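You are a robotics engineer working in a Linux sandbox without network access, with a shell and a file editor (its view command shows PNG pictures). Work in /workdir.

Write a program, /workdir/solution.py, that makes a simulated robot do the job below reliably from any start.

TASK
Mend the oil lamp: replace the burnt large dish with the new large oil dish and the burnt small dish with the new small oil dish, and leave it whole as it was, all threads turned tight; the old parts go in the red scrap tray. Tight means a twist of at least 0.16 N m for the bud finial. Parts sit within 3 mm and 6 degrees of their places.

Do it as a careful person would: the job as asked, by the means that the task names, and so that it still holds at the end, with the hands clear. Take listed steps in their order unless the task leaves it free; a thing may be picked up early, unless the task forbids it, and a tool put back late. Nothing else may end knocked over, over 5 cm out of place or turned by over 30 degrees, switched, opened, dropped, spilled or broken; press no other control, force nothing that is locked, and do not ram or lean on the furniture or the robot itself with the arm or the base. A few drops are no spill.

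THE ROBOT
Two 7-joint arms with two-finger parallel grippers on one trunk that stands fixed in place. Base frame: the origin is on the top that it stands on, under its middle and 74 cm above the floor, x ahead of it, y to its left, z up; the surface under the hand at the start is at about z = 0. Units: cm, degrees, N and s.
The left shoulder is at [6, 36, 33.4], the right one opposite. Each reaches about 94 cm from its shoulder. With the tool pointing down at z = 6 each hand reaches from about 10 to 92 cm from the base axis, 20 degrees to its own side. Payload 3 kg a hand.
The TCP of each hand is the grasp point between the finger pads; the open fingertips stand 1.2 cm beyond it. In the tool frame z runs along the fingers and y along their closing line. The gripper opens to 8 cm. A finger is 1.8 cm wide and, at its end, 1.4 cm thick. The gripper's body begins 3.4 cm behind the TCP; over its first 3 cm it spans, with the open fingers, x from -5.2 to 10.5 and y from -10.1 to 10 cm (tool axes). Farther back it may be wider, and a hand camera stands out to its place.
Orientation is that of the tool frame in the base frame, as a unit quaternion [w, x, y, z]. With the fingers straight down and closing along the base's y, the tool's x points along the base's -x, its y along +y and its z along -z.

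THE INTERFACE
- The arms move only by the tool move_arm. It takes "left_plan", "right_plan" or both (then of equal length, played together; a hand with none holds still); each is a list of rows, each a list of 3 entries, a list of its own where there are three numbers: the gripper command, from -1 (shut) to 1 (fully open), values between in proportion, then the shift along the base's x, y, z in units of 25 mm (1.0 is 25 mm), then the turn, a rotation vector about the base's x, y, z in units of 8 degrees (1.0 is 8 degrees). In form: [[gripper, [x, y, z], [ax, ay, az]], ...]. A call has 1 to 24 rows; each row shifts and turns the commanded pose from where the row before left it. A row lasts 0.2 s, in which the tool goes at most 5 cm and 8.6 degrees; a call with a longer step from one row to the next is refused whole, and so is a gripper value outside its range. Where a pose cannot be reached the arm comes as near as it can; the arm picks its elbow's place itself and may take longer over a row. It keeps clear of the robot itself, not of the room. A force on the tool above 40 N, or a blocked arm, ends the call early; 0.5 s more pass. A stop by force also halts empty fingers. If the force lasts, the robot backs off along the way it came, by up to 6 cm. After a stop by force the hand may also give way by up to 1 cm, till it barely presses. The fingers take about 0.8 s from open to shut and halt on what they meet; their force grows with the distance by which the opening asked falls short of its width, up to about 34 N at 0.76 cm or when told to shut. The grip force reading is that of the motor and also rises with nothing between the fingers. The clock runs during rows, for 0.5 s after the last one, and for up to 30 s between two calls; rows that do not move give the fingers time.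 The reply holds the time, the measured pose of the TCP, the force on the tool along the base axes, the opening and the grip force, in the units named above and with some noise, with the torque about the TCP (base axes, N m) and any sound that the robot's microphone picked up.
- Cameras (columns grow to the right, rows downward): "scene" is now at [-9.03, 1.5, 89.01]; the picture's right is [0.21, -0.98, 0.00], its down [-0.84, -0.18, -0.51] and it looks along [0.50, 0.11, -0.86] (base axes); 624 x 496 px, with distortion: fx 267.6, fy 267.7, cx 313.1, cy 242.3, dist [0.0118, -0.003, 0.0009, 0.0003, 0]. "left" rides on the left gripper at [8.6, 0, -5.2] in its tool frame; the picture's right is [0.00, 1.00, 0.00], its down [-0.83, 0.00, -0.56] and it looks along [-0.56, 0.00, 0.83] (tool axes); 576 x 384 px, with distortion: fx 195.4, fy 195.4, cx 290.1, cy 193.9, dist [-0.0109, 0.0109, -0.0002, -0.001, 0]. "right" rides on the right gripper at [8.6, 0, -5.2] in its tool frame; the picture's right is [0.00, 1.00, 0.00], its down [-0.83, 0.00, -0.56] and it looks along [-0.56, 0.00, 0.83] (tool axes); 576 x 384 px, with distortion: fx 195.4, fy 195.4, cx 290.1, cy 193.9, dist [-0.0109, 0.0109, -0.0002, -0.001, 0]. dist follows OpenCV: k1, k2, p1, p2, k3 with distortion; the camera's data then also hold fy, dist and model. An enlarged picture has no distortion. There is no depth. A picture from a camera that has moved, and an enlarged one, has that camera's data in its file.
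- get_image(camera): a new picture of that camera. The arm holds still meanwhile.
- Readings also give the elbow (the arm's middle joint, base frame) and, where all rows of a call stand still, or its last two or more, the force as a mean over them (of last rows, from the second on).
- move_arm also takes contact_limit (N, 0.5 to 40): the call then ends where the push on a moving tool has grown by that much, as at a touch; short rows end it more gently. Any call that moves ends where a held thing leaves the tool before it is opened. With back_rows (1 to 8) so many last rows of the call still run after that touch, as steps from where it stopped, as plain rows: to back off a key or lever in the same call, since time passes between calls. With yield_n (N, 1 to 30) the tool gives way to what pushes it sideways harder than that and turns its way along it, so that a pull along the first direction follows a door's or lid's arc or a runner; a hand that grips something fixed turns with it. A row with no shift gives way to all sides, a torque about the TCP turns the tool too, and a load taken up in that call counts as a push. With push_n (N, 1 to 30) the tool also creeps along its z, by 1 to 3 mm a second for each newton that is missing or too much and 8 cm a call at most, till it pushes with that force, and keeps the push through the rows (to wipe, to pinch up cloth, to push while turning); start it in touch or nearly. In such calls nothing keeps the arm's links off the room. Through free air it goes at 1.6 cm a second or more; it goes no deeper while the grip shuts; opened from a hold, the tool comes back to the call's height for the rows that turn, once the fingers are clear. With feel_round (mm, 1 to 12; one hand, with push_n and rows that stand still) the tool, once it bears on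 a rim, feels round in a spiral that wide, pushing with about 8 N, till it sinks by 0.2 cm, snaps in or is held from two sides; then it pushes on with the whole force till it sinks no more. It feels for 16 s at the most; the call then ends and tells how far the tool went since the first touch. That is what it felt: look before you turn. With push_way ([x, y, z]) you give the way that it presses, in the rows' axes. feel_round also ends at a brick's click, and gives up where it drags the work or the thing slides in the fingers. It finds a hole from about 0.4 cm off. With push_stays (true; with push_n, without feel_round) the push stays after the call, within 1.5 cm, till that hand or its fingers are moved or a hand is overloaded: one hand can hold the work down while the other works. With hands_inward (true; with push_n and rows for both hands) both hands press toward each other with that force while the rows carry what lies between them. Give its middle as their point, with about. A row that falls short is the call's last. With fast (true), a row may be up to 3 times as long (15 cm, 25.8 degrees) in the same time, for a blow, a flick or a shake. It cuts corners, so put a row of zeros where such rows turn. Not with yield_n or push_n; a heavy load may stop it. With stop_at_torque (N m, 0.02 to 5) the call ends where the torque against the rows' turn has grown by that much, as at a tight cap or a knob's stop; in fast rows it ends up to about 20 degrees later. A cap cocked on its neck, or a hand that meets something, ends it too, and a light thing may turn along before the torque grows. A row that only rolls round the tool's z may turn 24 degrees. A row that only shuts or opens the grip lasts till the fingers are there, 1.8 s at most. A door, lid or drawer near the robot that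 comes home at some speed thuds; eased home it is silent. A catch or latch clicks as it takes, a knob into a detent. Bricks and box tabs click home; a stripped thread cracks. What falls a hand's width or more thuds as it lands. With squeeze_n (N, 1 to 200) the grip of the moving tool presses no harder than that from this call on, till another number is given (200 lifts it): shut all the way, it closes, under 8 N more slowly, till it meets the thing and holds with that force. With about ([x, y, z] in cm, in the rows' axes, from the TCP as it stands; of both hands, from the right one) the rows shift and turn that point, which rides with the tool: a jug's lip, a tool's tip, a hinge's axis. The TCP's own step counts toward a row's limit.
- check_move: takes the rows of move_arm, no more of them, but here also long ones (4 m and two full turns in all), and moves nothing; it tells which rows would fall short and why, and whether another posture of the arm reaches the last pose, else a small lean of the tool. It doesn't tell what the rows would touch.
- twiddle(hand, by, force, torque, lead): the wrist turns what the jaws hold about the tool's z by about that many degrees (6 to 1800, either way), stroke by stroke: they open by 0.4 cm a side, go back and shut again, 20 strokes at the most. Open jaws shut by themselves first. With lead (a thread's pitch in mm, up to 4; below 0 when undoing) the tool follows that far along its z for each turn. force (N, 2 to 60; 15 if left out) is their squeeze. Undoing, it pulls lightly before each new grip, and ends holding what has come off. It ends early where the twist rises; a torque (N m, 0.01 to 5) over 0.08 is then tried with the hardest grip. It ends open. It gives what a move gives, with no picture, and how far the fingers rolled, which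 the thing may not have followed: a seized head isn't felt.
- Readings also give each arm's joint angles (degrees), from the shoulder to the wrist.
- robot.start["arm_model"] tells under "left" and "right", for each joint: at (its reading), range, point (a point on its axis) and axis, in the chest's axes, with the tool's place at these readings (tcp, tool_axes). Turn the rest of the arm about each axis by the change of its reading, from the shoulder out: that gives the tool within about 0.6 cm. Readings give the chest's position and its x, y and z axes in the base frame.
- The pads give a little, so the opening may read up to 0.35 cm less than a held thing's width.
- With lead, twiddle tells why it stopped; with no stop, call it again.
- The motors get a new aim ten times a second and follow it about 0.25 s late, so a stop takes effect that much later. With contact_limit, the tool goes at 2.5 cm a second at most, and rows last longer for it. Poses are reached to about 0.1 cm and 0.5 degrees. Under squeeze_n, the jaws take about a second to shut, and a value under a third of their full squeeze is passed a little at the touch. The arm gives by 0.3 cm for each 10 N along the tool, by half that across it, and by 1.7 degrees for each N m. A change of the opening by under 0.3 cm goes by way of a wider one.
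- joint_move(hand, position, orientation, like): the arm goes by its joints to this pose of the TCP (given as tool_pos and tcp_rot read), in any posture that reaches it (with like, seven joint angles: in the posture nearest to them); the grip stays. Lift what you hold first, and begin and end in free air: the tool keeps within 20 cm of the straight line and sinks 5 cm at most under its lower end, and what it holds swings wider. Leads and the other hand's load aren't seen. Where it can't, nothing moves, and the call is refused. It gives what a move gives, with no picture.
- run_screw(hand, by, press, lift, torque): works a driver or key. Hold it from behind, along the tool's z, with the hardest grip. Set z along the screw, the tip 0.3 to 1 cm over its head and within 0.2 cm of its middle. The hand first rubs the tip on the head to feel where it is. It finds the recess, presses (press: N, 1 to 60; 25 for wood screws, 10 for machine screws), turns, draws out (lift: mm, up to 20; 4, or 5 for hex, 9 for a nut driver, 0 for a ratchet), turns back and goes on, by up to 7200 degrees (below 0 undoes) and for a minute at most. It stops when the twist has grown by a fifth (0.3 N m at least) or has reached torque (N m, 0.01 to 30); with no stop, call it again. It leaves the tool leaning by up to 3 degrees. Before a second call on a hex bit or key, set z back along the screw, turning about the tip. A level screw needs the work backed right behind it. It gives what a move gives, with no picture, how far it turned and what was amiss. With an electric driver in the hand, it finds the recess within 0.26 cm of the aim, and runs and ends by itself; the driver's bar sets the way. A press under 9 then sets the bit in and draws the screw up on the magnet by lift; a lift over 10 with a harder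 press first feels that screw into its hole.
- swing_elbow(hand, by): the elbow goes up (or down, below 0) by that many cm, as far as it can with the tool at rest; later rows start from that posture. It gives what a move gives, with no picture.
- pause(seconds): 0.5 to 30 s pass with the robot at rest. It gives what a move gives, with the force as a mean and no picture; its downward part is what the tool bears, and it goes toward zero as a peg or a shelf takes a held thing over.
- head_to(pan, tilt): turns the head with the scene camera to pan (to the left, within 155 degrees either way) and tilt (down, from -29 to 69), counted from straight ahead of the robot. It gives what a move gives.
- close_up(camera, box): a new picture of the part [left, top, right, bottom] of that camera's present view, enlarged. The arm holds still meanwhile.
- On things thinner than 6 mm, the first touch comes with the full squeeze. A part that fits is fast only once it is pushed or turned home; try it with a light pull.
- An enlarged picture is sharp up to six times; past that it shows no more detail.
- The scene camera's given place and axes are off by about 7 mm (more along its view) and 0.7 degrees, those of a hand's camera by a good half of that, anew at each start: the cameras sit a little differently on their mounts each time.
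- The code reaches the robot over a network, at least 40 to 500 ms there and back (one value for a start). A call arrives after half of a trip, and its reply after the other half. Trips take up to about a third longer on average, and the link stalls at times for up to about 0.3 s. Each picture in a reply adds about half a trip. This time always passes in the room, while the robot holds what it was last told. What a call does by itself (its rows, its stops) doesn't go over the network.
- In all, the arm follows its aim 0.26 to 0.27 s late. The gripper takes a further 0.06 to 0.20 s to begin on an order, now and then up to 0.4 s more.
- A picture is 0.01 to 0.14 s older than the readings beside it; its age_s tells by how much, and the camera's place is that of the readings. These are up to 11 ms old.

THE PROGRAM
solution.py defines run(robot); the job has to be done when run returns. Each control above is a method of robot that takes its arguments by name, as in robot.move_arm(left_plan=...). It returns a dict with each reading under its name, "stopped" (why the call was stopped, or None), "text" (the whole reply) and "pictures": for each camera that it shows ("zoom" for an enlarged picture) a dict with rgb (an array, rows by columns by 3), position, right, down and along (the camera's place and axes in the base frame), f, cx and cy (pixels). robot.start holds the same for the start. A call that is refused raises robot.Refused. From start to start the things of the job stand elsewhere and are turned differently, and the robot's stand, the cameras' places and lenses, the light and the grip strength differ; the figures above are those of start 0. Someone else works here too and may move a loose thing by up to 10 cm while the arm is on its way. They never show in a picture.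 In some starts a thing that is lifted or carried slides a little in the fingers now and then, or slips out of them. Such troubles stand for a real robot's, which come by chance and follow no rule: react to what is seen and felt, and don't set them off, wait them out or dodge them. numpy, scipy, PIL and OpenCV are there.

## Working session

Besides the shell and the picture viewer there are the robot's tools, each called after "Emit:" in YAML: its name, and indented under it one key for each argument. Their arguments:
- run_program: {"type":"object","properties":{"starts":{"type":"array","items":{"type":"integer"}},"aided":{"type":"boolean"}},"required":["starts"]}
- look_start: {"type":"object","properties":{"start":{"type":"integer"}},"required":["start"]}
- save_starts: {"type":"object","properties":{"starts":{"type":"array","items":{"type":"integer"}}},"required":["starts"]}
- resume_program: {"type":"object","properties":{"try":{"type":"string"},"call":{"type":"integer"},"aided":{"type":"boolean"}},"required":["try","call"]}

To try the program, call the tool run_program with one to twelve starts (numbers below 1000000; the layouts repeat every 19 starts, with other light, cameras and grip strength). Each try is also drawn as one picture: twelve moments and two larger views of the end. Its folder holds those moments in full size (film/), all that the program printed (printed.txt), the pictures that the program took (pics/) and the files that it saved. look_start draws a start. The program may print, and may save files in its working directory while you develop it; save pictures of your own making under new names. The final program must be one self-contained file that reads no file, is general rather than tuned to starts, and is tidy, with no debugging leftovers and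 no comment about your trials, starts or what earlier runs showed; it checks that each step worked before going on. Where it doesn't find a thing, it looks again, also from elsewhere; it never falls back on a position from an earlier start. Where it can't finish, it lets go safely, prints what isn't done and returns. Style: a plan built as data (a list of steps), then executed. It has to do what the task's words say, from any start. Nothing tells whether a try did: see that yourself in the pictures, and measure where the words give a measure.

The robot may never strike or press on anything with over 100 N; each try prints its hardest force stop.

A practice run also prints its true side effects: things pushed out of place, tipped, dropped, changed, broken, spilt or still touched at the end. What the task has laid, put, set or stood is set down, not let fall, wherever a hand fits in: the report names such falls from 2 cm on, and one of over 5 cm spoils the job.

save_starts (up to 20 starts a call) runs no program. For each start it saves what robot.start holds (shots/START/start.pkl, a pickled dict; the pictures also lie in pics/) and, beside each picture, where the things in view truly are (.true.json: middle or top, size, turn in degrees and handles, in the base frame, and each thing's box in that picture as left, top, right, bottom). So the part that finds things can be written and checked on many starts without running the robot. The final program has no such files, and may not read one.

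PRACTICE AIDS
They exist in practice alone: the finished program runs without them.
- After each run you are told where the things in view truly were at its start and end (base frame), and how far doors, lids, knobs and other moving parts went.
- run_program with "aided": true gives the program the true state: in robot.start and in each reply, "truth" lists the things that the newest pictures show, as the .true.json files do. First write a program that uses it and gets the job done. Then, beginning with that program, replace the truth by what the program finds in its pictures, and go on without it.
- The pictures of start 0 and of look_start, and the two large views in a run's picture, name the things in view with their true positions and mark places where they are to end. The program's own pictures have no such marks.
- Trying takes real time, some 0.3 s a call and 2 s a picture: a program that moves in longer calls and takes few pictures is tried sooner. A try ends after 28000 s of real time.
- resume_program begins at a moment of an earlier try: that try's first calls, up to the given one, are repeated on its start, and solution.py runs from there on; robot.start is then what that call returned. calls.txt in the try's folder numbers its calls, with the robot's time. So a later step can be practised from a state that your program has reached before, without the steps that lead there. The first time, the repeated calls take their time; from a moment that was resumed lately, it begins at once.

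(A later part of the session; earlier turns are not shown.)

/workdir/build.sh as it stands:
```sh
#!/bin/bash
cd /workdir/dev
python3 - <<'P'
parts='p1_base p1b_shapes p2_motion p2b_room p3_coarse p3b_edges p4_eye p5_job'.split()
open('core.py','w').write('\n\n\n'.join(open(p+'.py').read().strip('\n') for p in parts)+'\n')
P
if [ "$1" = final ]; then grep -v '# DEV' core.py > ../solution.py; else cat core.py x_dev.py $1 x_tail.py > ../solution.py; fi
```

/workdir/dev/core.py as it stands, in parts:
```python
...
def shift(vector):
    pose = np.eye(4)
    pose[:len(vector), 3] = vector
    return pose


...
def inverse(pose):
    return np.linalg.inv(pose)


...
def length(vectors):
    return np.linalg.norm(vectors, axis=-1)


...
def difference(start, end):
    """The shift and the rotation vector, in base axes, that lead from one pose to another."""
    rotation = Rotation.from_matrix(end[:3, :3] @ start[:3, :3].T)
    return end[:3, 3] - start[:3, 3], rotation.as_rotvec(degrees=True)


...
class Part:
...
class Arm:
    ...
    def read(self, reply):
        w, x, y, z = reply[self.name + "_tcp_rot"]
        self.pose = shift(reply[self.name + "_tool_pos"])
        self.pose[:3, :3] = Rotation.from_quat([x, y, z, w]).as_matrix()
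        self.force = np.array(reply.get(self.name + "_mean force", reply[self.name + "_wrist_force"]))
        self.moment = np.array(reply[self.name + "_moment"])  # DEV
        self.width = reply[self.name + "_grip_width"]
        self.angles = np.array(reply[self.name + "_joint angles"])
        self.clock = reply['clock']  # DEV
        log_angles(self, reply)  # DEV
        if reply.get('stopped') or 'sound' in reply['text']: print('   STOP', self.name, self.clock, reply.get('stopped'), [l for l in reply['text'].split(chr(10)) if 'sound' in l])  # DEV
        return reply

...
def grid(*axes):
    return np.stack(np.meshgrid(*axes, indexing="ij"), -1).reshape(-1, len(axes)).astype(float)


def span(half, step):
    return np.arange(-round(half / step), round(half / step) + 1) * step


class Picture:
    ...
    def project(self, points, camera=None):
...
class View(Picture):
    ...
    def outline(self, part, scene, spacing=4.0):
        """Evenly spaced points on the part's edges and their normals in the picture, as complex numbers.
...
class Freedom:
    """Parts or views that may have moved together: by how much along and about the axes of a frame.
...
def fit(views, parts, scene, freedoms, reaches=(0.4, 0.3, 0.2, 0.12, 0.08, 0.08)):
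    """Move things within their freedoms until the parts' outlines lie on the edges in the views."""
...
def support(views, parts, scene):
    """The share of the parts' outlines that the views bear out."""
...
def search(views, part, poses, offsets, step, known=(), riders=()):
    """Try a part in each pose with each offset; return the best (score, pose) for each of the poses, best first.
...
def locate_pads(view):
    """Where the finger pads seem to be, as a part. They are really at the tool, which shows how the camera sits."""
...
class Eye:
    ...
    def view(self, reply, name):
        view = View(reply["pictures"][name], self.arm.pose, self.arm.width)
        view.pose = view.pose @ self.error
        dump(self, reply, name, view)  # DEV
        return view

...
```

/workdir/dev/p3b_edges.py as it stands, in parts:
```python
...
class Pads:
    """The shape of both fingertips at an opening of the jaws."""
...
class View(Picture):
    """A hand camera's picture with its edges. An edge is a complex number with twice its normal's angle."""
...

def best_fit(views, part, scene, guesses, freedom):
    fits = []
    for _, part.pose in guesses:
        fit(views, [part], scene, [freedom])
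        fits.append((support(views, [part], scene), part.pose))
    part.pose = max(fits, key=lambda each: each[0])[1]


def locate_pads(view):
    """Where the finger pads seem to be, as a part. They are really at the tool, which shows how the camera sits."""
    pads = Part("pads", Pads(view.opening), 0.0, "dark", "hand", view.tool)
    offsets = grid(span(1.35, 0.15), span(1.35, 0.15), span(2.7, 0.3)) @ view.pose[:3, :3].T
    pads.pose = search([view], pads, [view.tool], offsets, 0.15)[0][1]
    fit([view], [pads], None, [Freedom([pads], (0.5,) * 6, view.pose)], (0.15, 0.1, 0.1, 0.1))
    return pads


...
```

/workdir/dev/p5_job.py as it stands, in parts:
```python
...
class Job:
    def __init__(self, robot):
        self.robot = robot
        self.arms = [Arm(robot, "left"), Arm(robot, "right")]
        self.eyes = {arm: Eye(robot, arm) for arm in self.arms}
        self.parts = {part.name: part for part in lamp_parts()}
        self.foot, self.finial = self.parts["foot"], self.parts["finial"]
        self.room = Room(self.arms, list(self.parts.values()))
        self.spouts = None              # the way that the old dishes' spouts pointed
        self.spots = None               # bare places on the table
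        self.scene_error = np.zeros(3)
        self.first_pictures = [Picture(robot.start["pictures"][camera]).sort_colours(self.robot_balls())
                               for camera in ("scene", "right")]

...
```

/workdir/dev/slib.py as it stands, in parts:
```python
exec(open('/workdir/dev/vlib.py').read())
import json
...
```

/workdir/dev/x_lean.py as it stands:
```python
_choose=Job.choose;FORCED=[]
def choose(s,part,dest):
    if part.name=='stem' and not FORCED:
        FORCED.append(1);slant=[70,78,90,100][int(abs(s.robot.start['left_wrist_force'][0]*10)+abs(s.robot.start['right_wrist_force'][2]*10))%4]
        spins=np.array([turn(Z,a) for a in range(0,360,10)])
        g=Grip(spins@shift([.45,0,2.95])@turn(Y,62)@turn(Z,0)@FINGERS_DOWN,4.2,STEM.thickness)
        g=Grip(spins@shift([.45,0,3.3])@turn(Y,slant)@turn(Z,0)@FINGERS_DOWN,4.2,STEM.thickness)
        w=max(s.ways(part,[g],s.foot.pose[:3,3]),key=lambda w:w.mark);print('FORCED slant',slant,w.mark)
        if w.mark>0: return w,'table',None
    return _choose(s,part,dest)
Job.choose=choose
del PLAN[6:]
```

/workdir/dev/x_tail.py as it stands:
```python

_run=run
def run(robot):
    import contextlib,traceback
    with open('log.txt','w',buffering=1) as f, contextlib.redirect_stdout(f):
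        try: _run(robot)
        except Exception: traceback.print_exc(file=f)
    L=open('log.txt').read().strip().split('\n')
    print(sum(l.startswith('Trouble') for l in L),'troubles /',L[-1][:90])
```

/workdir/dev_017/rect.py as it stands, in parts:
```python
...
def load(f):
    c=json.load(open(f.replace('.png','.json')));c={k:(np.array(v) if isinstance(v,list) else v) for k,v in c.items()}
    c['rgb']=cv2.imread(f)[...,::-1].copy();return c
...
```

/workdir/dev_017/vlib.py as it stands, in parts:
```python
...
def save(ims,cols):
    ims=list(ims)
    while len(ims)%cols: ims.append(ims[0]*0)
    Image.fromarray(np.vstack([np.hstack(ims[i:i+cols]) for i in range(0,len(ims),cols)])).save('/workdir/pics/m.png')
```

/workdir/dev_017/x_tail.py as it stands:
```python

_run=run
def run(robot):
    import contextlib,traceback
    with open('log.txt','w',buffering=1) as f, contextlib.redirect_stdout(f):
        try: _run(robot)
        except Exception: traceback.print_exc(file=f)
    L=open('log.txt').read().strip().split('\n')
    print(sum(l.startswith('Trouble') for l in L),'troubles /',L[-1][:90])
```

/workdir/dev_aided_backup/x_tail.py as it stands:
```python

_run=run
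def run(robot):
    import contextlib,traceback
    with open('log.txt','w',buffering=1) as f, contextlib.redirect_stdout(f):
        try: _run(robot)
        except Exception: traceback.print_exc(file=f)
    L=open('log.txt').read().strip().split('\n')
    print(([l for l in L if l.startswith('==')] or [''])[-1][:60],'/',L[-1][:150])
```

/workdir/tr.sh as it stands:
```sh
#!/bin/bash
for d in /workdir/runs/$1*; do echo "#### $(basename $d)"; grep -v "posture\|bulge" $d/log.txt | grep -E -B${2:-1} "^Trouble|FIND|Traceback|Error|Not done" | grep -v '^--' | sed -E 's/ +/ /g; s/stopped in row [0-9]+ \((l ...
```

```bash
cd /workdir && ./build.sh x_lean.py && python3 - <<'E'
import pickle
for i in range(0,40):
    s=pickle.load(open(f'/workdir/shots/{i}/start.pkl','rb'))
    print(i,[70,78,90,100][int(abs(s['left_wrist_force'][0]*10)+abs(s['right_wrist_force'][2]*10))%4],end='; ')
E
```

```text
0 90; 1 78; 2 100; 3 78; 4 90; 5 70; 6 90; 7 100; 8 100; 9 78; 10 70; 11 90; 12 78; 13 78; 14 100; 15 90; 16 90; 17 90; 18 70; 19 100; 20 70; 21 90; 22 70; 23 100; 24 90; 25 100; 26 78; 27 90; 28 90; 29 90; 30 70; 31 78; 32 70; 33 78; 34 78; 35 78; 36 78; 37 70; 38 70; 39 78; 
```

Emit:
run_program:
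  starts: [1,2,3,4,9,11,16]
  aided: true

```text
start 1: the program ran to its end; ended at 218 s after 133 calls; force stops 0; side effects: none; picture: runs/037_start1/film.png
truly, at the start (base frame, cm): oil lamp foot middle [37.8, -13.3, 5.7], turned -52.0 degrees; large oil dish middle [22.0, 3.3, 1.0], turned 88.0 degrees; lamp stem middle [37.8, -13.3, 7.5], turned -52.0 degrees; small oil dish middle [7.0, 20.0, 1.0], turned 108.0 degrees; bud finial middle [37.8, -13.3, 13.5], turned -52.0 degrees; burnt large dish middle [37.6, -13.5, 5.4], turned -52.0 degrees; burnt small dish middle [37.6, -13.4, 11.3], turned -52.0 degrees; scrap top [56.6, -36.8, 0.4], turned -45.0 degrees; leaflet middle [63.0, -0.1, 13.3], turned -42.0 degrees; red scrap tray middle [56.6, -36.8, 1.1], turned -45.0 degrees
truly, at the end (base frame, cm): oil lamp foot middle [37.8, -13.3, 5.7], turned -52.0 degrees; large oil dish middle [22.0, 3.3, 1.0], turned 88.0 degrees; lamp stem middle [35.9, -57.2, 2.8], turned -139.0 degrees; small oil dish middle [7.0, 20.0, 1.0], turned 108.0 degrees; bud finial middle [33.0, -33.0, 2.9], turned 14.0 degrees; burnt large dish middle [37.6, -13.5, 5.4], turned -52.0 degrees; burnt small dish middle [49.1, -39.2, 1.4], turned -7.0 degrees; scrap top [56.6, -36.8, 0.4], turned -45.0 degrees; red scrap tray middle [56.6, -36.8, 1.1], turned -45.0 degrees
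0 troubles / The lamp is mended.

start 2: the program ran to its end; ended at 235 s after 147 calls; force stops 0; side effects: none; picture: runs/037_start2/film.png
truly, at the start (base frame, cm): oil lamp foot middle [40.6, -15.1, 5.7], turned -34.0 degrees; large oil dish middle [13.6, -16.1, 1.0], turned -161.0 degrees; lamp stem middle [40.6, -15.1, 7.5], turned -34.0 degrees; small oil dish middle [27.9, 9.1, 1.0], turned 124.0 degrees; bud finial middle [40.6, -15.1, 13.5], turned -34.0 degrees; burnt large dish middle [40.4, -15.4, 5.4], turned -34.0 degrees; burnt small dish middle [40.5, -15.3, 11.3], turned -34.0 degrees; scrap top [56.6, -36.8, 0.4], turned -45.0 degrees; leaflet middle [62.6, 3.4, 13.3], turned -45.0 degrees; red scrap tray middle [56.6, -36.8, 1.1], turned -45.0 degrees
truly, at the end (base frame, cm): oil lamp foot middle [40.6, -15.1, 5.7], turned -33.0 degrees; large oil dish middle [13.6, -16.1, 1.0], turned -161.0 degrees; lamp stem middle [27.0, -23.9, 2.8], turned -124.0 degrees; small oil dish middle [27.9, 9.1, 1.0], turned 124.0 degrees; bud finial middle [32.8, -33.0, 2.9], turned -4.0 degrees; burnt large dish middle [40.4, -15.4, 5.4], turned -33.0 degrees; burnt small dish middle [49.3, -39.7, 1.4], turned 9.0 degrees; scrap top [56.6, -36.8, 0.4], turned -45.0 degrees; red scrap tray middle [56.6, -36.8, 1.1], turned -45.0 degrees; leaflet middle [62.6, 3.4, 13.3], turned -45.0 degrees
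0 troubles / The lamp is mended.

start 3: the program ran to its end; ended at 225 s after 144 calls; force stops 0; side effects: none; picture: runs/037_start3/film.png
truly, at the start (base frame, cm): oil lamp foot middle [39.5, -23.8, 5.7], turned -65.0 degrees; large oil dish middle [20.5, -11.4, 1.0], turned 178.0 degrees; lamp stem middle [39.5, -23.8, 7.5], turned -65.0 degrees; small oil dish middle [49.4, 8.7, 1.0], turned -157.0 degrees; bud finial middle [39.5, -23.8, 13.5], turned -65.0 degrees; burnt large dish middle [39.2, -23.9, 5.4], turned -65.0 degrees; burnt small dish middle [39.3, -23.9, 11.3], turned -65.0 degrees; scrap top [39.0, -51.0, 0.4], turned -90.0 degrees; red scrap tray middle [39.0, -51.0, 1.1], turned -90.0 degrees; leaflet middle [70.9, -27.1, 13.3], turned -91.0 degrees
truly, at the end (base frame, cm): oil lamp foot middle [39.4, -23.5, 5.7], turned -59.0 degrees; large oil dish middle [20.5, -11.4, 1.0], turned 178.0 degrees; lamp stem middle [30.0, 6.0, 2.8], turned 2.0 degrees; small oil dish middle [49.4, 8.7, 1.0], turned -157.0 degrees; bud finial middle [42.0, -2.9, 2.9], turned 19.0 degrees; burnt large dish middle [39.1, -23.7, 5.4], turned -58.0 degrees; burnt small dish middle [32.1, -46.8, 1.4], turned -54.0 degrees; scrap top [39.0, -51.0, 0.4], turned -90.0 degrees
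0 troubles / The lamp is mended.

start 4: the program ran to its end; ended at 247 s after 149 calls; force stops 0; side effects: none; picture: runs/037_start4/film.png
truly, at the start (base frame, cm): oil lamp foot middle [32.6, -17.4, 5.7], turned -85.0 degrees; large oil dish middle [17.0, 0.7, 1.0], turned -45.0 degrees; lamp stem middle [32.6, -17.4, 7.5], turned -85.0 degrees; small oil dish middle [9.1, 19.4, 1.0], turned -156.0 degrees; bud finial middle [32.6, -17.4, 13.5], turned -85.0 degrees; burnt large dish middle [32.3, -17.4, 5.4], turned -85.0 degrees; burnt small dish middle [32.4, -17.4, 11.3], turned -85.0 degrees; scrap top [56.6, -36.8, 0.4], turned -45.0 degrees; leaflet middle [64.5, 0.2, 13.3], turned -44.0 degrees; red scrap tray middle [56.6, -36.8, 1.1], turned -45.0 degrees
truly, at the end (base frame, cm): oil lamp foot middle [32.6, -17.3, 5.7], turned -85.0 degrees; large oil dish middle [17.0, 0.7, 1.0], turned -45.0 degrees; lamp stem middle [36.1, -33.0, 2.8], turned -85.0 degrees; small oil dish middle [9.1, 19.4, 1.0], turned -156.0 degrees; burnt large dish middle [32.3, -17.4, 5.4], turned -83.0 degrees; burnt small dish middle [48.5, -38.9, 1.4], turned -84.0 degrees; scrap top [56.6, -36.8, 0.4], turned -45.0 degrees; red scrap tray middle [56.6, -36.8, 1.1], turned -45.0 degrees; leaflet middle [64.5, 0.2, 13.3], turned -44.0 degrees
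1 troubles / The lamp is mended.

start 9: the program ran to its end; ended at 228 s after 139 calls; force stops 0; side effects: none; picture: runs/037_start9/film.png
truly, at the start (base frame, cm): oil lamp foot middle [35.2, -21.1, 5.7], turned -84.0 degrees; large oil dish middle [51.3, 13.2, 1.0], turned 160.0 degrees; lamp stem middle [35.2, -21.1, 7.5], turned -84.0 degrees; small oil dish middle [42.0, 28.9, 1.0], turned -147.0 degrees; bud finial middle [35.2, -21.1, 13.5], turned -84.0 degrees; burnt large dish middle [34.9, -21.1, 5.4], turned -84.0 degrees; burnt small dish middle [35.0, -21.1, 11.3], turned -84.0 degrees; scrap top [34.0, -46.0, 0.4], turned -90.0 degrees; leaflet middle [61.4, -26.2, 13.3], turned -85.0 degrees; red scrap tray middle [34.0, -46.0, 1.1], turned -90.0 degrees
truly, at the end (base frame, cm): oil lamp foot middle [35.2, -21.1, 5.7], turned -84.0 degrees; large oil dish middle [51.3, 13.2, 1.0], turned 160.0 degrees; lamp stem middle [33.1, 2.9, 2.8], turned -85.0 degrees; small oil dish middle [42.0, 28.9, 1.0], turned -147.0 degrees; bud finial middle [63.0, 30.0, 2.9], turned 6.0 degrees; burnt large dish middle [34.9, -21.1, 5.4], turned -83.0 degrees; burnt small dish middle [27.2, -50.1, 1.4], turned -84.0 degrees; scrap top [34.0, -46.0, 0.4], turned -90.0 degrees; leaflet middle [61.4, -26.2, 13.3], turned -85.0 degrees
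0 troubles / The lamp is mended.

start 11: the program ran to its end; ended at 272 s after 161 calls; force stops 0; side effects: none; picture: runs/037_start11/film.png
truly, at the start (base frame, cm): oil lamp foot middle [46.7, -17.5, 5.7], turned -119.0 degrees; large oil dish middle [51.2, 8.9, 1.0], turned 109.0 degrees; lamp stem middle [46.7, -17.5, 7.5], turned -119.0 degrees; small oil dish middle [36.2, 30.0, 1.0], turned -91.0 degrees; bud finial middle [46.7, -17.5, 13.5], turned -119.0 degrees; burnt large dish middle [46.4, -17.4, 5.4], turned -119.0 degrees; burnt small dish middle [46.5, -17.4, 11.3], turned -119.0 degrees; scrap top [39.0, -51.0, 0.4], turned -90.0 degrees; leaflet middle [69.6, -29.7, 13.3], turned -96.0 degrees; red scrap tray middle [39.0, -51.0, 1.1], turned -90.0 degrees
truly, at the end (base frame, cm): oil lamp foot middle [46.7, -17.5, 5.7], turned -119.0 degrees; large oil dish middle [51.2, 8.9, 1.0], turned 109.0 degrees; lamp stem middle [27.0, -14.9, 2.8], turned -121.0 degrees; small oil dish middle [36.2, 30.0, 1.0], turned -91.0 degrees; bud finial middle [63.0, 24.0, 2.9], turned -27.0 degrees; burnt large dish middle [46.4, -17.4, 5.4], turned -119.0 degrees; burnt small dish middle [31.7, -47.5, 1.4], turned -111.0 degrees; scrap top [39.0, -51.0, 0.4], turned -90.0 degrees; red scrap tray middle [39.0, -51.0, 1.1], turned -90.0 degrees; leaflet middle [69.6, -29.7, 13.3], turned -96.0 degrees
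1 troubles / The lamp is mended.

start 16: the program ran to its end; ended at 596 s after 329 calls; force stops 0; side effects: none; picture: runs/037_start16/film.png
truly, at the start (base frame, cm): oil lamp foot middle [21.3, -31.3, 5.7], turned -107.0 degrees; large oil dish middle [16.1, -10.5, 1.0], turned -29.0 degrees; small oil dish middle [17.2, 8.2, 1.0], turned -49.0 degrees; bud finial middle [21.3, -31.3, 13.5], turned -107.0 degrees; burnt large dish middle [21.0, -31.2, 5.4], turned -107.0 degrees; burnt small dish middle [21.1, -31.2, 11.3], turned -107.0 degrees; leaflet middle [57.5, -33.6, 13.3], turned -89.0 degrees
truly, at the end (base frame, cm): oil lamp foot middle [21.7, -30.9, 5.7], turned -102.0 degrees; large oil dish middle [16.1, -10.5, 1.0], turned -29.0 degrees; lamp stem middle [42.0, 0.0, 2.8], turned -41.0 degrees; small oil dish middle [17.2, 8.2, 1.0], turned -49.0 degrees; bud finial middle [33.1, -12.5, 2.9], turned -15.0 degrees; burnt large dish middle [21.4, -30.9, 5.4], turned -101.0 degrees; leaflet middle [57.5, -33.6, 13.3], turned -89.0 degrees
3 troubles / The lamp is mended.
```

```bash
cd /workdir && for i in 1 2 3 4 9 11; do echo "## $i"; sed -n '/== stand the stem/,$p' runs/037_start$i/log.txt | grep -v "^      \|posture\|STOP" | cut -c1-140; done; ./tr.sh 037 4| cut -c1-200
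```

```text
## 1
== stand the stem aside 156.7 186.7
FORCED slant 78 2.8868382829337387
stem right table None 2.89
   v17 stem lamp sup 0.82 0.88 err [-0.08  0.14  0.  ] lean 0.0/0
   at grip F [-0.2  0.9  0.6] w 4.18 
   v18 stem hand sup 0.91 0.91 err [-0.01  0.12 -0.09] lean 0.6/0
   v19 stem hand sup 0.93 0.93 err [ 0.05 -0.01 -0.14] lean 7.7/8
   lower 0.23 F [-0.1  1.   0.6] w 2.56 d): the force on the tool change
   v20 stem table sup 0.91 0.91 err [0.06 0.05 0.  ] lean 0.0/0
The lamp is mended.
## 2
== stand the stem aside 167.5 193.8
FORCED slant 100 -12.547226650039528
stem left table None 3.0
   v17 stem lamp sup 0.88 0.91 err [-0.03  0.05  0.  ] lean 0.0/0
   at grip F [ 0.7 -0.8 -0.3] w 4.13 
   v18 stem hand sup 0.93 0.93 err [ 0.03  0.   -0.06] lean 0.2/0
   v19 stem hand sup 0.90 0.90 err [ 0.02 -0.15 -0.09] lean 0.3/0 BIG
   lower 0.33 F [-0.2  0.1 -1.7] w 2.69 ): the force on the tool changed
   v20 stem table sup 0.94 0.94 err [ 0.05 -0.03  0.  ] lean 0.0/0
The lamp is mended.
## 3
== stand the stem aside 160.8 192.6
FORCED slant 78 2.2776385033976254
stem right table None 2.28
   v18 stem lamp sup 0.92 0.91 err [0.06 0.15 0.  ] lean 0.0/0
   at grip F [-0.2 -0.1 -0.9] w 4.24 
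   v19 stem hand sup 0.91 0.91 err [ 0.07  0.05 -0.15] lean 0.4/1 BIG
   v20 stem hand sup 0.94 0.94 err [-0.03  0.11 -0.18] lean 8.1/8 BIG
   lower 0.17 F [ 0.5  0.4 -0.3] w 2.72 d): the force on the tool change
   v21 stem table sup 0.87 0.87 err [-0.05  0.15  0.  ] lean 0.0/0
The lamp is mended.
## 4
== stand the stem aside 168.5 195.2
FORCED slant 90 1.759083473850565
stem right table None 1.76
   v17 stem lamp sup 0.85 0.90 err [-0.12  0.14  0.  ] lean 0.0/0 BIG
   at grip F [0.3 1.2 1.2] w 4.13 ): the force on the tool changed
Trouble: the right hand did not get hold of the stem
stem left table None 2.57
   v18 stem lamp sup 0.89 0.92 err [-0.   -0.03  0.  ] lean 0.0/0
   at grip F [-0.3 -0.5  0. ] w 4.25 
   v19 stem hand sup 0.91 0.91 err [-0.01 -0.01  0.03] lean 0.4/0
   v20 stem hand sup 0.92 0.92 err [ 0.04 -0.02 -0.03] lean 0.2/0
   lower 0.31 F [-0.8 -0.5 -1.4] w 2.73 ): the force on the tool changed
   v21 stem table sup 0.95 0.95 err [-0.05  0.01  0.  ] lean 0.0/0
The lamp is mended.
## 9
== stand the stem aside 169.0 198.8
FORCED slant 78 3.0
stem right table None 3.0
   v17 stem lamp sup 0.80 0.91 err [-0.07  0.14  0.  ] lean 0.0/0
   at grip F [-0.5  1.3 -0.6] w 4.19 
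   v18 stem hand sup 0.92 0.92 err [-0.06  0.06 -0.12] lean 0.2/0
   v19 stem hand sup 0.93 0.93 err [-0.02  0.08 -0.16] lean 8.0/8 BIG
   lower 0.22 F [-0.1 -0.1 -1.4] w 2.72 d): the force on the tool change
   v20 stem table sup 0.92 0.92 err [-0.1   0.01  0.  ] lean 0.0/0
The lamp is mended.
## 11
== stand the stem aside 178.5 207.5
FORCED slant 90 3.0
stem right table None 3.0
   v17 stem lamp sup 0.80 0.84 err [-0.11  0.11  0.  ] lean 0.0/0
   at grip F [ 0.  -0.9  0.1] w 4.19 ): the force on the tool changed
Trouble: the right hand did not get hold of the stem
stem left table None 3.0
   v18 stem lamp sup 0.86 0.91 err [-0.01  0.06  0.  ] lean 0.0/0
   at grip F [ 0.  -0.8 -0.4] w 4.26 
   v19 stem hand sup 0.93 0.93 err [ 0.04 -0.03 -0.04] lean 0.4/0
   v20 stem hand sup 0.93 0.93 err [-0.02  0.02  0.01] lean 0.3/0
   lower 0.32 F [-2.1  3.   5.1] w 2.57 ): the force on the tool changed
   v21 stem table sup 0.94 0.94 err [0.01 0.01 0.  ] lean 0.0/0
The lamp is mended.
#### 037_start1
#### 037_start11
stem right table None 3.0
 v17 stem lamp sup 0.80 0.84 err [-0.11 0.11 0. ] lean 0.0/0
 STOP right 222.0  the force on the tool changed by as much as was asked
 at grip F [ 0. -0.9 0.1] w 4.19 ): the force on the tool changed
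Trouble: the right hand did not get hold of the stem
#### 037_start16
stem right table None 0.59
 v22 stem lamp sup 0.64 0.59 err [0.03 0.05 0. ] lean 0.0/0
 STOP right 463.2  the force on the tool changed by as much as was asked
 at grip F [0.8 1. 0.5] w 4.22 ): the force on the tool changed
Trouble: the right hand did not get hold of the stem
stem left table None 0.78
 v23 stem lamp sup 0.76 0.88 err [-0.28 -0.05 0. ] lean 0.0/0 BIG
 at grip F [-0.2 -1. 0. ] w 4.22 
Trouble: the left hand did not get hold of the stem
stem left table [36. 0. 0.] 0.79
Trouble: the left hand did not arrive: no way is clear
#### 037_start2
#### 037_start3
#### 037_start4
stem right table None 1.76
 v17 stem lamp sup 0.85 0.90 err [-0.12 0.14 0. ] lean 0.0/0 BIG
 STOP right 204.7  the force on the tool changed by as much as was asked
 at grip F [0.3 1.2 1.2] w 4.13 ): the force on the tool changed
Trouble: the right hand did not get hold of the stem
#### 037_start9
```

```bash
cd /workdir && grep -v "^      \|undo" runs/037_start16/log.txt | cut -c1-150 | tail -75
```

```text
   STOP left 265.8 stopped in row 3 (left hand): the force on the tool changed by as much as was asked; the commanded pose now lies on the row's line,
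   STOP left 277.1 stopped in row 3 (left hand): the force on the tool changed by as much as was asked; the commanded pose now lies on the row's line,
   STOP left 285.7 stopped in row 3 (left hand): the force on the tool changed by as much as was asked; the commanded pose now lies on the row's line,
   STOP left 297.8 stopped in row 3 (left hand): the force on the tool changed by as much as was asked; the commanded pose now lies on the row's line,
   STOP left 306.9 stopped in row 4 (left hand): the force on the tool changed by as much as was asked; the commanded pose now lies on the row's line,
   v9 finial hand sup 0.85 0.85 err [0.01 0.48 0.19] lean 0.4/0 BIG
== stand the finial aside 322.2 82.8
   posture left 322.2 [ 22. -31.  19.] [ 33.  49.  57.  90. -44.  66. -16.] -> [ 77.  33.   0.  93.  -0.  54. -40.] None
   posture left 326.0 [ 24. -28.  18.] [ 28.  47.  58.  98. -44.  62. -17.] -> [ 75.  29.   0. 101.   0.  50. -43.] None
   posture left 329.3 [ 27. -22.  16.] [ 39.  28.  32. 112. -20.  46. -34.] -> [ 70.  24.   0. 113.   0.  43. -48.] None
   v10 finial hand sup 0.86 0.86 err [-0.01  0.47  0.17] lean 0.2/0 BIG
   STOP left 339.1 stopped in row 12 (left hand): the force on the tool changed by as much as was asked; the commanded pose now lies on the row's line
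   lower 0.59 F [0.5 0.1 0. ] w 2.39 ): the force on the tool changed
   STOP left 342.1 stopped in row 4 (left hand): the force on the tool changed by as much as was asked; the commanded pose now lies on the row's line,
   lower 0.59 F [-0.1  0.   0.8] w 2.39 : the force on the tool changed 
   STOP left 345.0 stopped in row 3 (left hand): the force on the tool changed by as much as was asked; the commanded pose now lies on the row's line,
   lower 0.59 F [-0.7 -0.3  0. ] w 2.39 : the force on the tool changed 
   v11 finial table sup 0.79 0.79 err [-0.11  0.41  0.  ] lean 0.0/0 BIG
== put the burnt small dish in the tray 348.3 82.8
burnt small dish left table [39.  3.  0.] 1.84
   v12 burnt small dish lamp sup 0.73 0.60 err [-0.3   0.07 -0.  ] lean 0.0/0 BIG
   at grip F [0. 0. 0.] w 1.32 
   v13 burnt small dish hand sup 0.84 0.84 err [-0.36  0.28  0.39] lean 3.0/3 BIG
   v14 burnt small dish hand sup 0.84 0.84 err [-0.4   0.13  0.39] lean 0.2/0 BIG
   STOP left 385.3 stopped in row 10 (left hand): the force on the tool changed by as much as was asked; the commanded pose now lies on the row's line
   lower 0.54 F [0.  0.6 0.1] w 0.34 ): the force on the tool changed
   v15 burnt small dish table sup 0.68 0.68 err [-0.26  0.   -0.  ] lean 0.0/0 BIG
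burnt small dish right tray None 1.86
   posture right 82.8 [ 13. -77.  36.] [ -5. -55. -59. 135. -45.  84.  38.] -> [-80. -24.   0. 139.  -0.  64.   0.] None
   posture right 405.7 [ 36. -28.  21.] [-16. -25.  29. 159.  22.  58. -37.] -> [ 11. -23.   0. 160.   9.  56. -26.] None
   v16 burnt small dish table sup 0.85 0.85 err [ 0.04  0.   -0.  ] lean 0.0/0
   at grip F [0.1 0.3 0.7] w 1.31 
   v17 burnt small dish hand sup 0.90 0.90 err [-0.01 -0.07  0.04] lean 2.3/2
   posture right 430.1 [ 32. -54.  14.] [ -13.   -5.  -18.  156.  -15.   53. -109.] -> [ -30.   -6.    0.  156.  -13.   53. -111.] None
   tray 0 [ 0.18 -0.4 ] 0 -> 0.84 [ 0.18 -0.4 ] 0
   v19 burnt small dish hand sup 0.84 0.84 err [ 0.04 -0.02 -0.03] lean 1.0/0
   STOP right 441.1 stopped in row 10 (right hand): the force on the tool changed by as much as was asked; the commanded pose now lies on the row's li
   lower 0.35 F [0.7 0.2 0.9] w 0.32 d): the force on the tool change
   v20 burnt small dish tray sup 0.86 0.86 err [ 0.06 -0.09 -0.  ] lean 0.0/0
   in tray burnt small dish -1.0 -0.8333333333333334 0.6666666666666666
== stand the stem aside 395.1 444.4
FORCED slant 90 0.5878221397578614
stem right table None 0.59
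   posture right 449.0 [ 37. -44.  15.] [-16.  -2.  19. 155. -42.  63. -57.] -> [  3.  -2.   0. 155. -42.  64. -56.] None
   posture right 454.1 [ 26. -31.  16.] [ 11.  16.  35. 151. -35. 101.  -4.] -> [ 48.  13.   0. 152. -31.  97. -11.] None
   v22 stem lamp sup 0.64 0.59 err [0.03 0.05 0.  ] lean 0.0/0
   STOP right 463.2 stopped in row 3 (right hand): the force on the tool changed by as much as was asked; the commanded pose now lies on the row's lin
   at grip F [0.8 1.  0.5] w 4.22 ): the force on the tool changed
Trouble: the right hand did not get hold of the stem
stem left table None 0.78
   posture right 475.7 [ 44. -45.  27.] [ 27. -15. -21. 147. -51.  75.  19.] -> [  6. -15.   0. 148. -48.  71.  16.] None
   posture right 479.9 [ 35. -62.  32.] [-11. -35. -23. 154. -42.  57.  20.] -> [-35. -32.   0. 156. -28.  50.  10.] None
   posture right 484.0 [ 20. -75.  36.] [-46. -26. -22. 138. -10.  66.   8.] -> [-70. -23.   0. 139.  -0.  65.   0.] None
   posture right 487.0 [ 20. -75.  36.] [-70. -24.  -0. 139.  -0.  65.   0.] -> [ -2. -47. -56. 136. -38.  78.  32.] -1.8142763238576336
   posture left 497.7 [ 25. -19.  20.] [ 48.  16.  24. 120.  -9.  46.  46.] -> [ 71.  14.   0. 120.   0.  46.  39.] None
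   v23 stem lamp sup 0.76 0.88 err [-0.28 -0.05  0.  ] lean 0.0/0 BIG
   at grip F [-0.2 -1.   0. ] w 4.22 
Trouble: the left hand did not get hold of the stem
stem left table [36.  0.  0.] 0.79
Trouble: the left hand did not arrive: no way is clear
stem right table [42.  0.  0.] 0.54
   posture left 509.5 [ 21. -31.  19.] [ 33.  50.  58.  90. -46.  66.  71.] -> [77. 33.  0. 93. -0. 54. 47.] None
   posture left 541.1 [ 23. -27.  20.] [ 25.  45.  61. 100. -44.  62.  70.] -> [ 75.  26.   0. 102.  -0.  52.  44.] None
   posture right 492.0 [ 20. -75.  36.] [ -4. -45. -55. 136. -36.  76.  31.] -> [-70. -24.   0. 139.  -0.  64.   0.] None
   posture right 559.0 [ 31. -56.  29.] [-54. -30.  23. 152.  -5.  72.   9.] -> [-30. -27.   0. 151. -15.  74.  18.] None
   v24 stem lamp sup 0.85 0.92 err [0.07 0.04 0.  ] lean 0.0/0
   at grip F [-0.3  0.2 -0.1] w 4.22 
   v25 stem hand sup 0.96 0.96 err [ 0.08  0.01 -0.04] lean 1.1/0
   posture right 575.8 [ 22. -31.  16.] [ -6.  -2.  20. 157.   4.  87.   1.] -> [ 14.  -1.   0. 157.   3.  87.   2.] None
   posture right 580.5 [ 31. -17.  15.] [  7.  16.  29. 134.  -5.  87.  -2.] -> [ 37.  14.   0. 134.   1.  87.  -7.] None
   v26 stem hand sup 0.97 0.97 err [-0.    0.03 -0.02] lean 0.6/1
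   STOP right 591.2 stopped in row 11 (right hand): the force on the tool changed by as much as was asked; the commanded pose now lies on the row's li
   lower 0.37 F [0.  0.  1.1] w 2.58 d): the force on the tool change
   v27 stem table sup 0.94 0.94 err [-0.02  0.07  0.  ] lean 0.0/0
The lamp is mended.
```

```bash
cd /workdir && grep -v "^      " runs/037_start16/log.txt | cut -c1-150 | head -52; grep "pads\|camera" runs/0*_start16/log.txt | cut -c1-150; echo; cat runs/0[23]*/log.txt | grep "pads" | awk '{print $NF}' | sort -n | head -20 | tr '\n' ' '; echo; grep -c BIG runs/0{2[6-9],3}*/log.txt | tr '\n' ' ' | sed 's/runs\///g;s/\/log.txt//g'
```

```text
== see how the hand cameras sit 0.0 0.0
   pads left [-0.31 -0.29 -0.26] 0.64
   pads right [ 0.28  0.04 -0.47] 0.87
== find the lamp, the new dishes and the tray 1.1 2.6
   spot leaflet 0.96 [ 56.42 -31.35] 0 True
   spot tray 0.44 [ 24.2  -53.58] 96 True
   posture right 19.8 [ 27. -56.  36.] [  -7.  -57.  -30.  155.  -25.   80. -104.] -> [ -44.  -50.    0.  156.   -0.   73. -129.] None
   spot tray 1.0 [ 24.18 -56.4 ] 90 False
   spot lamp 0.82 [ 20.6 -29.4] 0 True
   spot new large dish 1.0 [15.7 -8.7] 0 True
   spot new small dish 1.0 [17.    9.62] 0 True
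   posture right 33.8 [ 27. -72.  36.] [-79. -24.  17. 138.   8.  66.  -6.] -> [  4. -43. -54. 137. -35.  76.  29.] 4.325575239126113
   posture left 44.5 [ 18. -21.  18.] [ 51.  21.  27. 118. -14.  44.  87.] -> [ 78.  18.   0. 119.  -0.  43.  78.] None
   posture left 63.9 [ 27. -20.  23.] [ 44.  17.  27. 115. -10.  50. -97.] -> [  69.   15.    0.  114.    0.   51. -103.] None
   camera left [-0.06 -0.02  0.01] [-0.1   0.23 -0.22] [0.82, 0.77, 0.33, 0.31]
   v4 finial lamp sup 0.82 0.77 err [-0.18 -0.33  0.  ] lean 0.0/0 BIG
== unscrew the finial 68.1 39.3
   posture right 39.3 [ 27. -72.  36.] [  4. -43. -53. 137. -34.  75.  29.] -> [-60. -24.   0. 139.   0.  64.   0.] None
   posture right 77.8 [ 13. -77.  36.] [-69. -24. -10. 138.  -4.  65.   4.] -> [ -3. -57. -59. 135. -46.  85.  39.] -3.4807675325118765
   v8 finial lamp sup 0.79 0.78 err [0.35 0.34 0.  ] lean 0.0/0 BIG
   v8 finial lamp sup 0.79 0.79 err [0.4  0.39 0.16] lean 0.0/0 BIG
   undo 0.16 F [1.5 2.  2.1] w 2.4 
   undo 0.18 F [-1.  -5.   0.4] w 2.43 
   undo 0.21 F [-0.8 -8.6  1. ] w 2.43 
   undo 0.23 F [ 0.5 -8.7 -0.3] w 2.43 
   undo 0.26 F [ 1.6 -3.4 -0.9] w 2.39 
   undo 0.28 F [ 2.  -8.5 -0.2] w 2.43 
   undo 0.31 F [ 1.9 -9.9  0.3] w 2.42 
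   undo 0.33 F [-0.6 -8.9  0.1] w 2.43 
   undo 0.36 F [ 0.6 -6.6  0.1] w 2.41 
   undo 0.38 F [ 1.4 -8.5 -0.3] w 2.42 
   undo 0.41 F [ 0.5 -8.7  0.3] w 2.41 
   undo 0.43 F [ 2.  -9.  -0.4] w 2.45 
   undo 0.46 F [ 1.1 -6.4  1.1] w 2.42 
   undo 0.48 F [ 2.  -6.9 -0.3] w 2.41 
   undo 0.51 F [-0.5 -3.2  0. ] w 2.4 
   STOP left 209.7 stopped in row 3 (left hand): the force on the tool changed by as much as was asked; the commanded pose now lies on the row's line,
   undo 0.53 F [ 1.1 -5.6  1.1] w 2.45 
   STOP left 220.1 stopped in row 3 (left hand): the force on the tool changed by as much as was asked; the commanded pose now lies on the row's line,
   undo 0.56 F [ 0.1 -4.9 -0.1] w 2.4 
   STOP left 230.9 stopped in row 3 (left hand): the force on the tool changed by as much as was asked; the commanded pose now lies on the row's line,
   undo 0.58 F [-2.2 -7.2 -1.1] w 2.44 
   STOP left 244.2 stopped in row 4 (left hand): the force on the tool changed by as much as was asked; the commanded pose now lies on the row's line,
   undo 0.61 F [ 3.5 -1.9 -0.5] w 2.42 
   STOP left 256.5 stopped in row 3 (left hand): the force on the tool changed by as much as was asked; the commanded pose now lies on the row's line,
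   undo 0.63 F [ 2.4 -2.8  0.8] w 2.43 
   STOP left 265.8 stopped in row 3 (left hand): the force on the tool changed by as much as was asked; the commanded pose now lies on the row's line,
   undo 0.66 F [-0.6 -2.4  2. ] w 2.44 
   STOP left 277.1 stopped in row 3 (left hand): the force on the tool changed by as much as was asked; the commanded pose now lies on the row's line,
   undo 0.68 F [-0.2 -0.7  1. ] w 2.45 
   STOP left 285.7 stopped in row 3 (left hand): the force on the tool changed by as much as was asked; the commanded pose now lies on the row's line,
   undo 0.71 F [ 3.2  2.6 -0.2] w 2.43 
runs/017_start16/log.txt:   camera left [-0.17 -0.07  0.16] [ 0.1   0.26 -0.28] [0.84, 0.82, 0.87, 0.87]
runs/017_start16/log.txt:   camera right [ 0.3   0.25 -0.65] [ 0.03 -0.22 -0.28] [0.62, 0.75, 0.83, 0.58]
runs/037_start16/log.txt:== see how the hand cameras sit 0.0 0.0
runs/037_start16/log.txt:   pads left [-0.31 -0.29 -0.26] 0.64
runs/037_start16/log.txt:   pads right [ 0.28  0.04 -0.47] 0.87
runs/037_start16/log.txt:   camera left [-0.06 -0.02  0.01] [-0.1   0.23 -0.22] [0.82, 0.77, 0.33, 0.31]

0.64 0.8 0.83 0.84 0.85 0.85 0.87 0.87 0.87 0.87 0.87 0.87 0.88 0.88 0.88 0.88 0.88 0.88 0.88 0.88 
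029_start1:2 029_start10:0 029_start13:1 029_start14:7 029_start22:3 029_start29:1 032_start14:3 032_start38:2 032_start42:0 032_start43:2 032_start46:2 032_start47:2 032_start50:0 032_start51:3 032_start53:3 032_start54:0 032_start55:4 032_start56:1 033_start42:1 033_start47:2 033_start54:0 033_start57:0 033_start58:2 033_start59:0 033_start60:2 033_start65:0 033_start74:1 033_start76:3 033_start81:1 033_start88:1 035_start1001:7 035_start1004:4 037_start1:1 037_start11:1 037_start16:11 037_start2:4 037_start3:4 037_start4:2 037_start9:1 
```

```bash
cd /workdir && cat > /tmp/h5.py <<'E'
exec(open('/workdir/dev/vlib.py').read())
v,_=load('037_start16',1,False)
p=locate_pads(v);print(support([v],[p],None),difference(v.tool,p.pose))
def ov(v,p):
    s=4;im=cv2.resize(v.rgb.astype(np.uint8),None,fx=s,fy=s,interpolation=cv2.INTER_CUBIC)
    for x,y in (v.project(v.outline(p,None)[0])+.5)*s-.5: cv2.circle(im,(int(x*16),int(y*16)),24,(0,255,255),-1,cv2.LINE_AA,4)
    return im[900:1400,500:1850]
a=ov(v,p)
offsets = grid(span(1.35, 0.15), span(1.35, 0.15), [0]) @ v.pose[:3, :3].T
G=search([v],p,[shift(v.pose[:3,2]*d)@v.tool for d in span(2.7,.3)],offsets,.15)
for s,g in G[:8]:
    p.pose=g;fit([v], [p], None, [Freedom([p], (0.5,) * 6, v.pose)], (0.15, 0.1, 0.1, 0.1))
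    print(round(s,3),(g-v.tool)[:3,3]@v.pose[:3,:3],round(support([v],[p],None),2),(inverse(v.pose) @ v.tool @ inverse(p.pose) @ v.pose)[:3,3])
p.pose=v.tool
save([a,ov(v,p)],1)
E
OPENBLAS_NUM_THREADS=1 python3 /tmp/h5.py
```

```text
0.6416015035324028 (array([ 0.38,  0.32, -0.05]), array([ 0.04, -0.03,  0.01]))
0.335 [0.   0.15 0.  ] 0.88 [-0.07 -0.1   0.15]
0.325 [-0.15  0.3   0.3 ] 0.6 [ 0.18 -0.28 -0.28]
0.312 [ 0.   0.  -0.3] 0.88 [-0.07 -0.1   0.15]
0.285 [-0.15 -0.15 -0.6 ] 0.64 [0.16 0.05 0.53]
0.249 [-0.45  0.45  0.6 ] 0.44 [ 0.45 -0.46 -0.7 ]
0.233 [-0.75 -0.45 -1.5 ] 0.34 [0.72 0.46 1.43]
0.229 [ 1.05 -0.    1.5 ] 0.38 [-1.02  0.12 -1.36]
0.229 [1.05 0.9  1.2 ] 0.46 [-1.07 -0.96 -1.26]
```

View /workdir/pics/m.png

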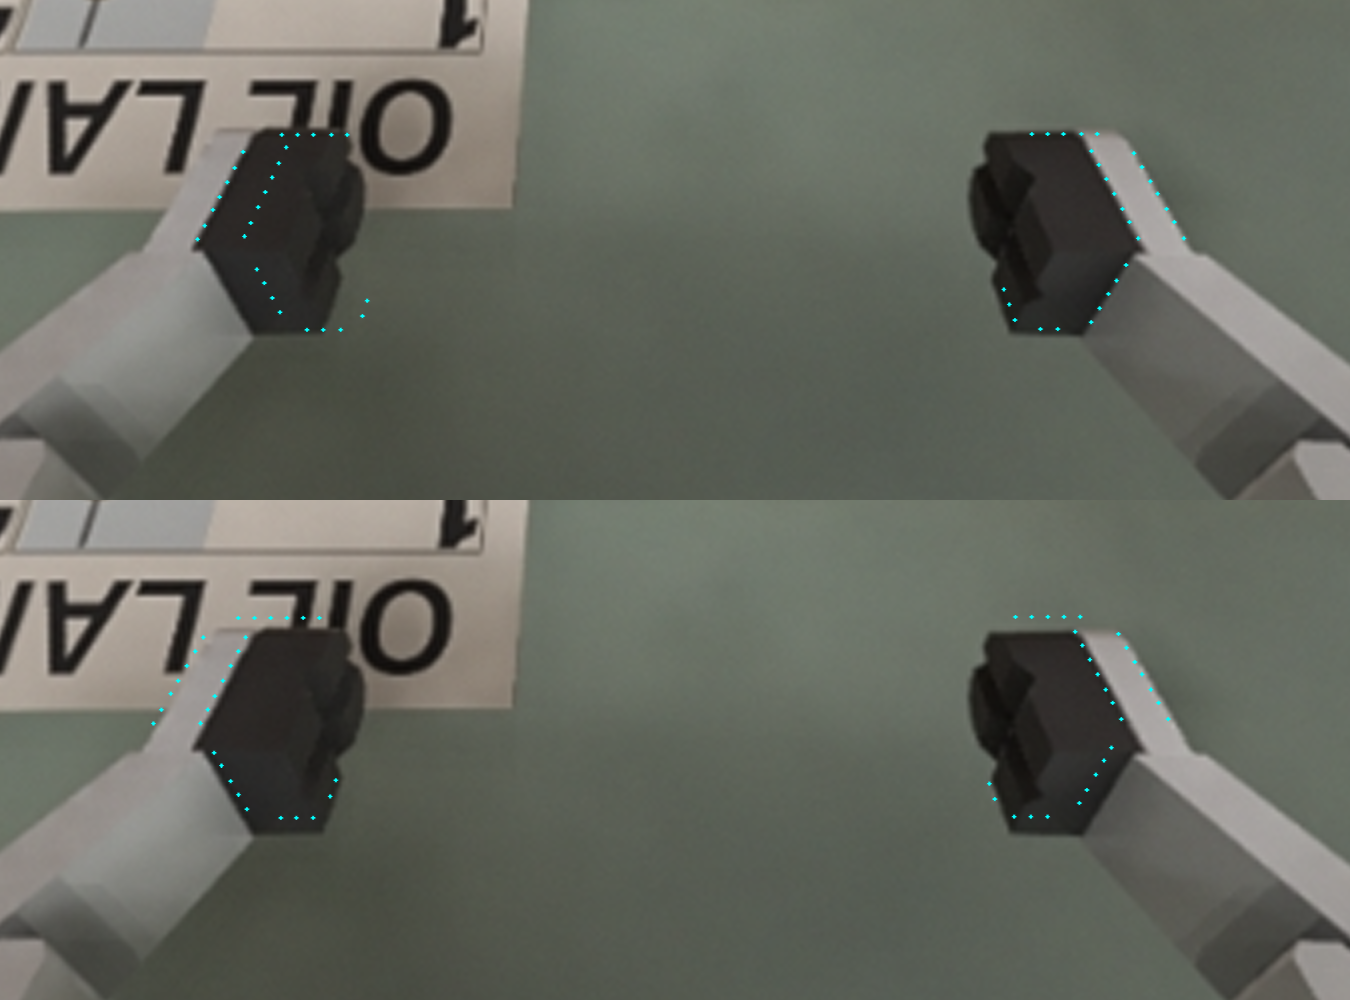

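```bash
cd /workdir && cat runs/0{2[4-9],3}*/log.txt | grep "   camera" | sed 's/.*\[\(.*\)\]$/\1/' | python3 -c "
import sys
L=sorted((min(eval(l)),l.strip()) for l in sys.stdin);print(len(L),[l for _,l in L[:10]])"
cd dev && python3 - <<'E'
def sub(f,a,b):
    s=open(f).read(); assert s.count(a)==1,(f,a,s.count(a)); open(f,'w').write(s.replace(a,b))
sub('p3b_edges.py','''    offsets = grid(span(1.35, 0.15), span(1.35, 0.15), span(2.7, 0.3)) @ view.pose[:3, :3].T
    pads.pose = search([view], pads, [view.tool], offsets, 0.15)[0][1]
    fit([view], [pads], None, [Freedom([pads], (0.5,) * 6, view.pose)], (0.15, 0.1, 0.1, 0.1))
''','''    poses = [shift(view.pose[:3, 2] * depth) @ view.tool for depth in span(2.7, 0.15)]
    guesses = search([view], pads, poses, grid(span(1.4, 0.1), span(1.4, 0.1), [0]) @ view.pose[:3, :3].T, 0.15)
    best_fit([view], pads, None, guesses[:10], Freedom([pads], (0.5,) * 6, view.pose), reaches=(0.15, 0.1, 0.1, 0.1))
''')
sub('p3b_edges.py','''def best_fit(views, part, scene, guesses, freedom):''','''def best_fit(views, part, scene, guesses, freedom, **options):''')
sub('p3b_edges.py','''        fit(views, [part], scene, [freedom])
''','''        fit(views, [part], scene, [freedom], **options)
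''')
E
cat > /tmp/h6.py <<'E'
exec(open('/workdir/dev/vlib.py').read())
def old(view):
    pads = Part("pads", Pads(view.opening), 0.0, "dark", "hand", view.tool)
    offsets = grid(span(1.35, 0.15), span(1.35, 0.15), span(2.7, 0.3)) @ view.pose[:3, :3].T
    pads.pose = search([view], pads, [view.tool], offsets, 0.15)[0][1]
    fit([view], [pads], None, [Freedom([pads], (0.5,) * 6, view.pose)], (0.15, 0.1, 0.1, 0.1))
    return pads
R=[];t=time.time()
for d in sorted(glob.glob('/workdir/shots/*')):
    st=pickle.load(open(d+'/start.pkl','rb'))
    for h in ('left','right'):
        w,x,y,z=st[h+'_tcp_rot'];T=shift(st[h+'_tool_pos']);T[:3,:3]=Rotation.from_quat([x,y,z,w]).as_matrix()
        v=View(st['pictures'][h],T,st[h+'_grip_width']);a=old(v);b=locate_pads(v)
        r=(support([v],[a],None),support([v],[b],None),length((a.pose-b.pose)[:3,3]),*((b.pose-T)[:3,3]@v.pose[:3,:3]));R.append(r)
        if r[2]>.05 or r[1]<.8: print(d[15:],h,np.array(r))
R=np.array(R);print(np.percentile(R,[0,1,5,50,95,100],axis=0),(time.time()-t)/len(R))
E
OPENBLAS_NUM_THREADS=1 python3 /tmp/h6.py
```

```text
46 ['0.79, 0.81, 0.31, 0.37', '0.82, 0.77, 0.33, 0.31', '0.85, 0.68, 0.47, 0.53', '0.8, 0.75, 0.8, 0.85', '0.78, 0.81, 0.81, 0.79', '0.8, 0.82, 0.82, 0.79', '0.85, 0.79, 0.87, 0.85', '0.81, 0.83, 0.81, 0.84', '0.81, 0.84, 0.84, 0.86', '0.81, 0.87, 0.84, 0.87']
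21 right [ 0.63  0.9   0.49 -0.06  0.09 -0.4 ]
92 right [ 0.66  0.86  0.5   0.25 -0.27 -0.43]
[[ 0.63  0.8   0.   -0.71 -0.73 -1.14]
 [ 0.79  0.83  0.   -0.55 -0.56 -1.01]
 [ 0.85  0.86  0.   -0.42 -0.44 -0.76]
 [ 0.9   0.9   0.   -0.02  0.01 -0.01]
 [ 0.92  0.92  0.    0.4   0.4   0.9 ]
 [ 0.93  0.93  0.5   0.63  0.55  1.54]] 0.1416049264371395
```

```bash
cd /workdir && for f in $(grep -l "0.79, 0.81, 0.31, 0.37\|0.85, 0.68, 0.47, 0.53" runs/*/log.txt); do echo "## $f"; grep -n -A2 "pads\|   camera" $f | cut -c1-150; grep -n "Trouble\|BIG" $f | cut -c1-150; done
```

```text
## runs/032_start38/log.txt
2:   pads left [0.06 0.16 0.11] 0.91
3:   pads right [-0.27  0.24  0.93] 0.92
4-== find the lamp, the new dishes and the tray 1.1 2.3
5-   spot leaflet 1.0 [59.67 14.72] 3
--
20:   camera right [ 0.04  0.01 -0.02] [ 0.04 -0.26  0.08] [0.8, 0.82, 0.82, 0.79]
21-   v5 finial lamp sup 0.80 0.85 err [-0.07  0.06  0.  ] lean 0.0/0
22-== unscrew the finial 25.3 54.4
--
112:   camera left [ 0.04  0.02 -0.02] [ 0.09 -0.16  0.25] [0.79, 0.81, 0.31, 0.37]
113-   v34 foot lamp sup 0.79 0.79 err [0.06 0.1  0.  ] lean 0.0/0
114-   posture left 463.6 [40. 16. 22.] [  47.  -18.  -20.  154.    2.   45. -107.] -> [  28.  -17.    0.  154.   11.   45. -113.] None
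43:   v11 finial hand sup 0.87 0.87 err [-0.17  0.12 -0.05] lean 1.1/2 BIG
87:Trouble: the burnt large dish slipped out of the right hand
124:Trouble: the new large dish slipped out of the left hand
130:   FIND v41 new large dish n 578 sup 0.90 [27.91 49.29  1.14] err [-0.01  0.15  0.14] lean 0.7/0 BIG
## runs/037_start3/log.txt
2:   pads left [-0.49 -0.23  0.55] 0.87
3:   pads right [-0.44 -0.22  1.14] 0.91
4-== find the lamp, the new dishes and the tray 1.5 2.5
5-   spot leaflet 1.0 [ 72.66 -28.33] -1 True
--
16:   camera left [ 0.01  0.03 -0.03] [0.17 0.02 0.07] [0.85, 0.68, 0.47, 0.53]
17-   v3 finial lamp sup 0.85 0.84 err [0.08 0.05 0.  ] lean 0.0/0
18-== unscrew the finial 40.1 16.2
19:   v7 finial lamp sup 0.89 0.90 err [-0.16  0.14  0.  ] lean 0.0/0 BIG
20:   v7 finial lamp sup 0.71 0.71 err [-0.12  0.19  0.  ] lean 0.0/0 BIG
58:   v19 stem hand sup 0.91 0.91 err [ 0.07  0.05 -0.15] lean 0.4/1 BIG
61:   v20 stem hand sup 0.94 0.94 err [-0.03  0.11 -0.18] lean 8.1/8 BIG
```

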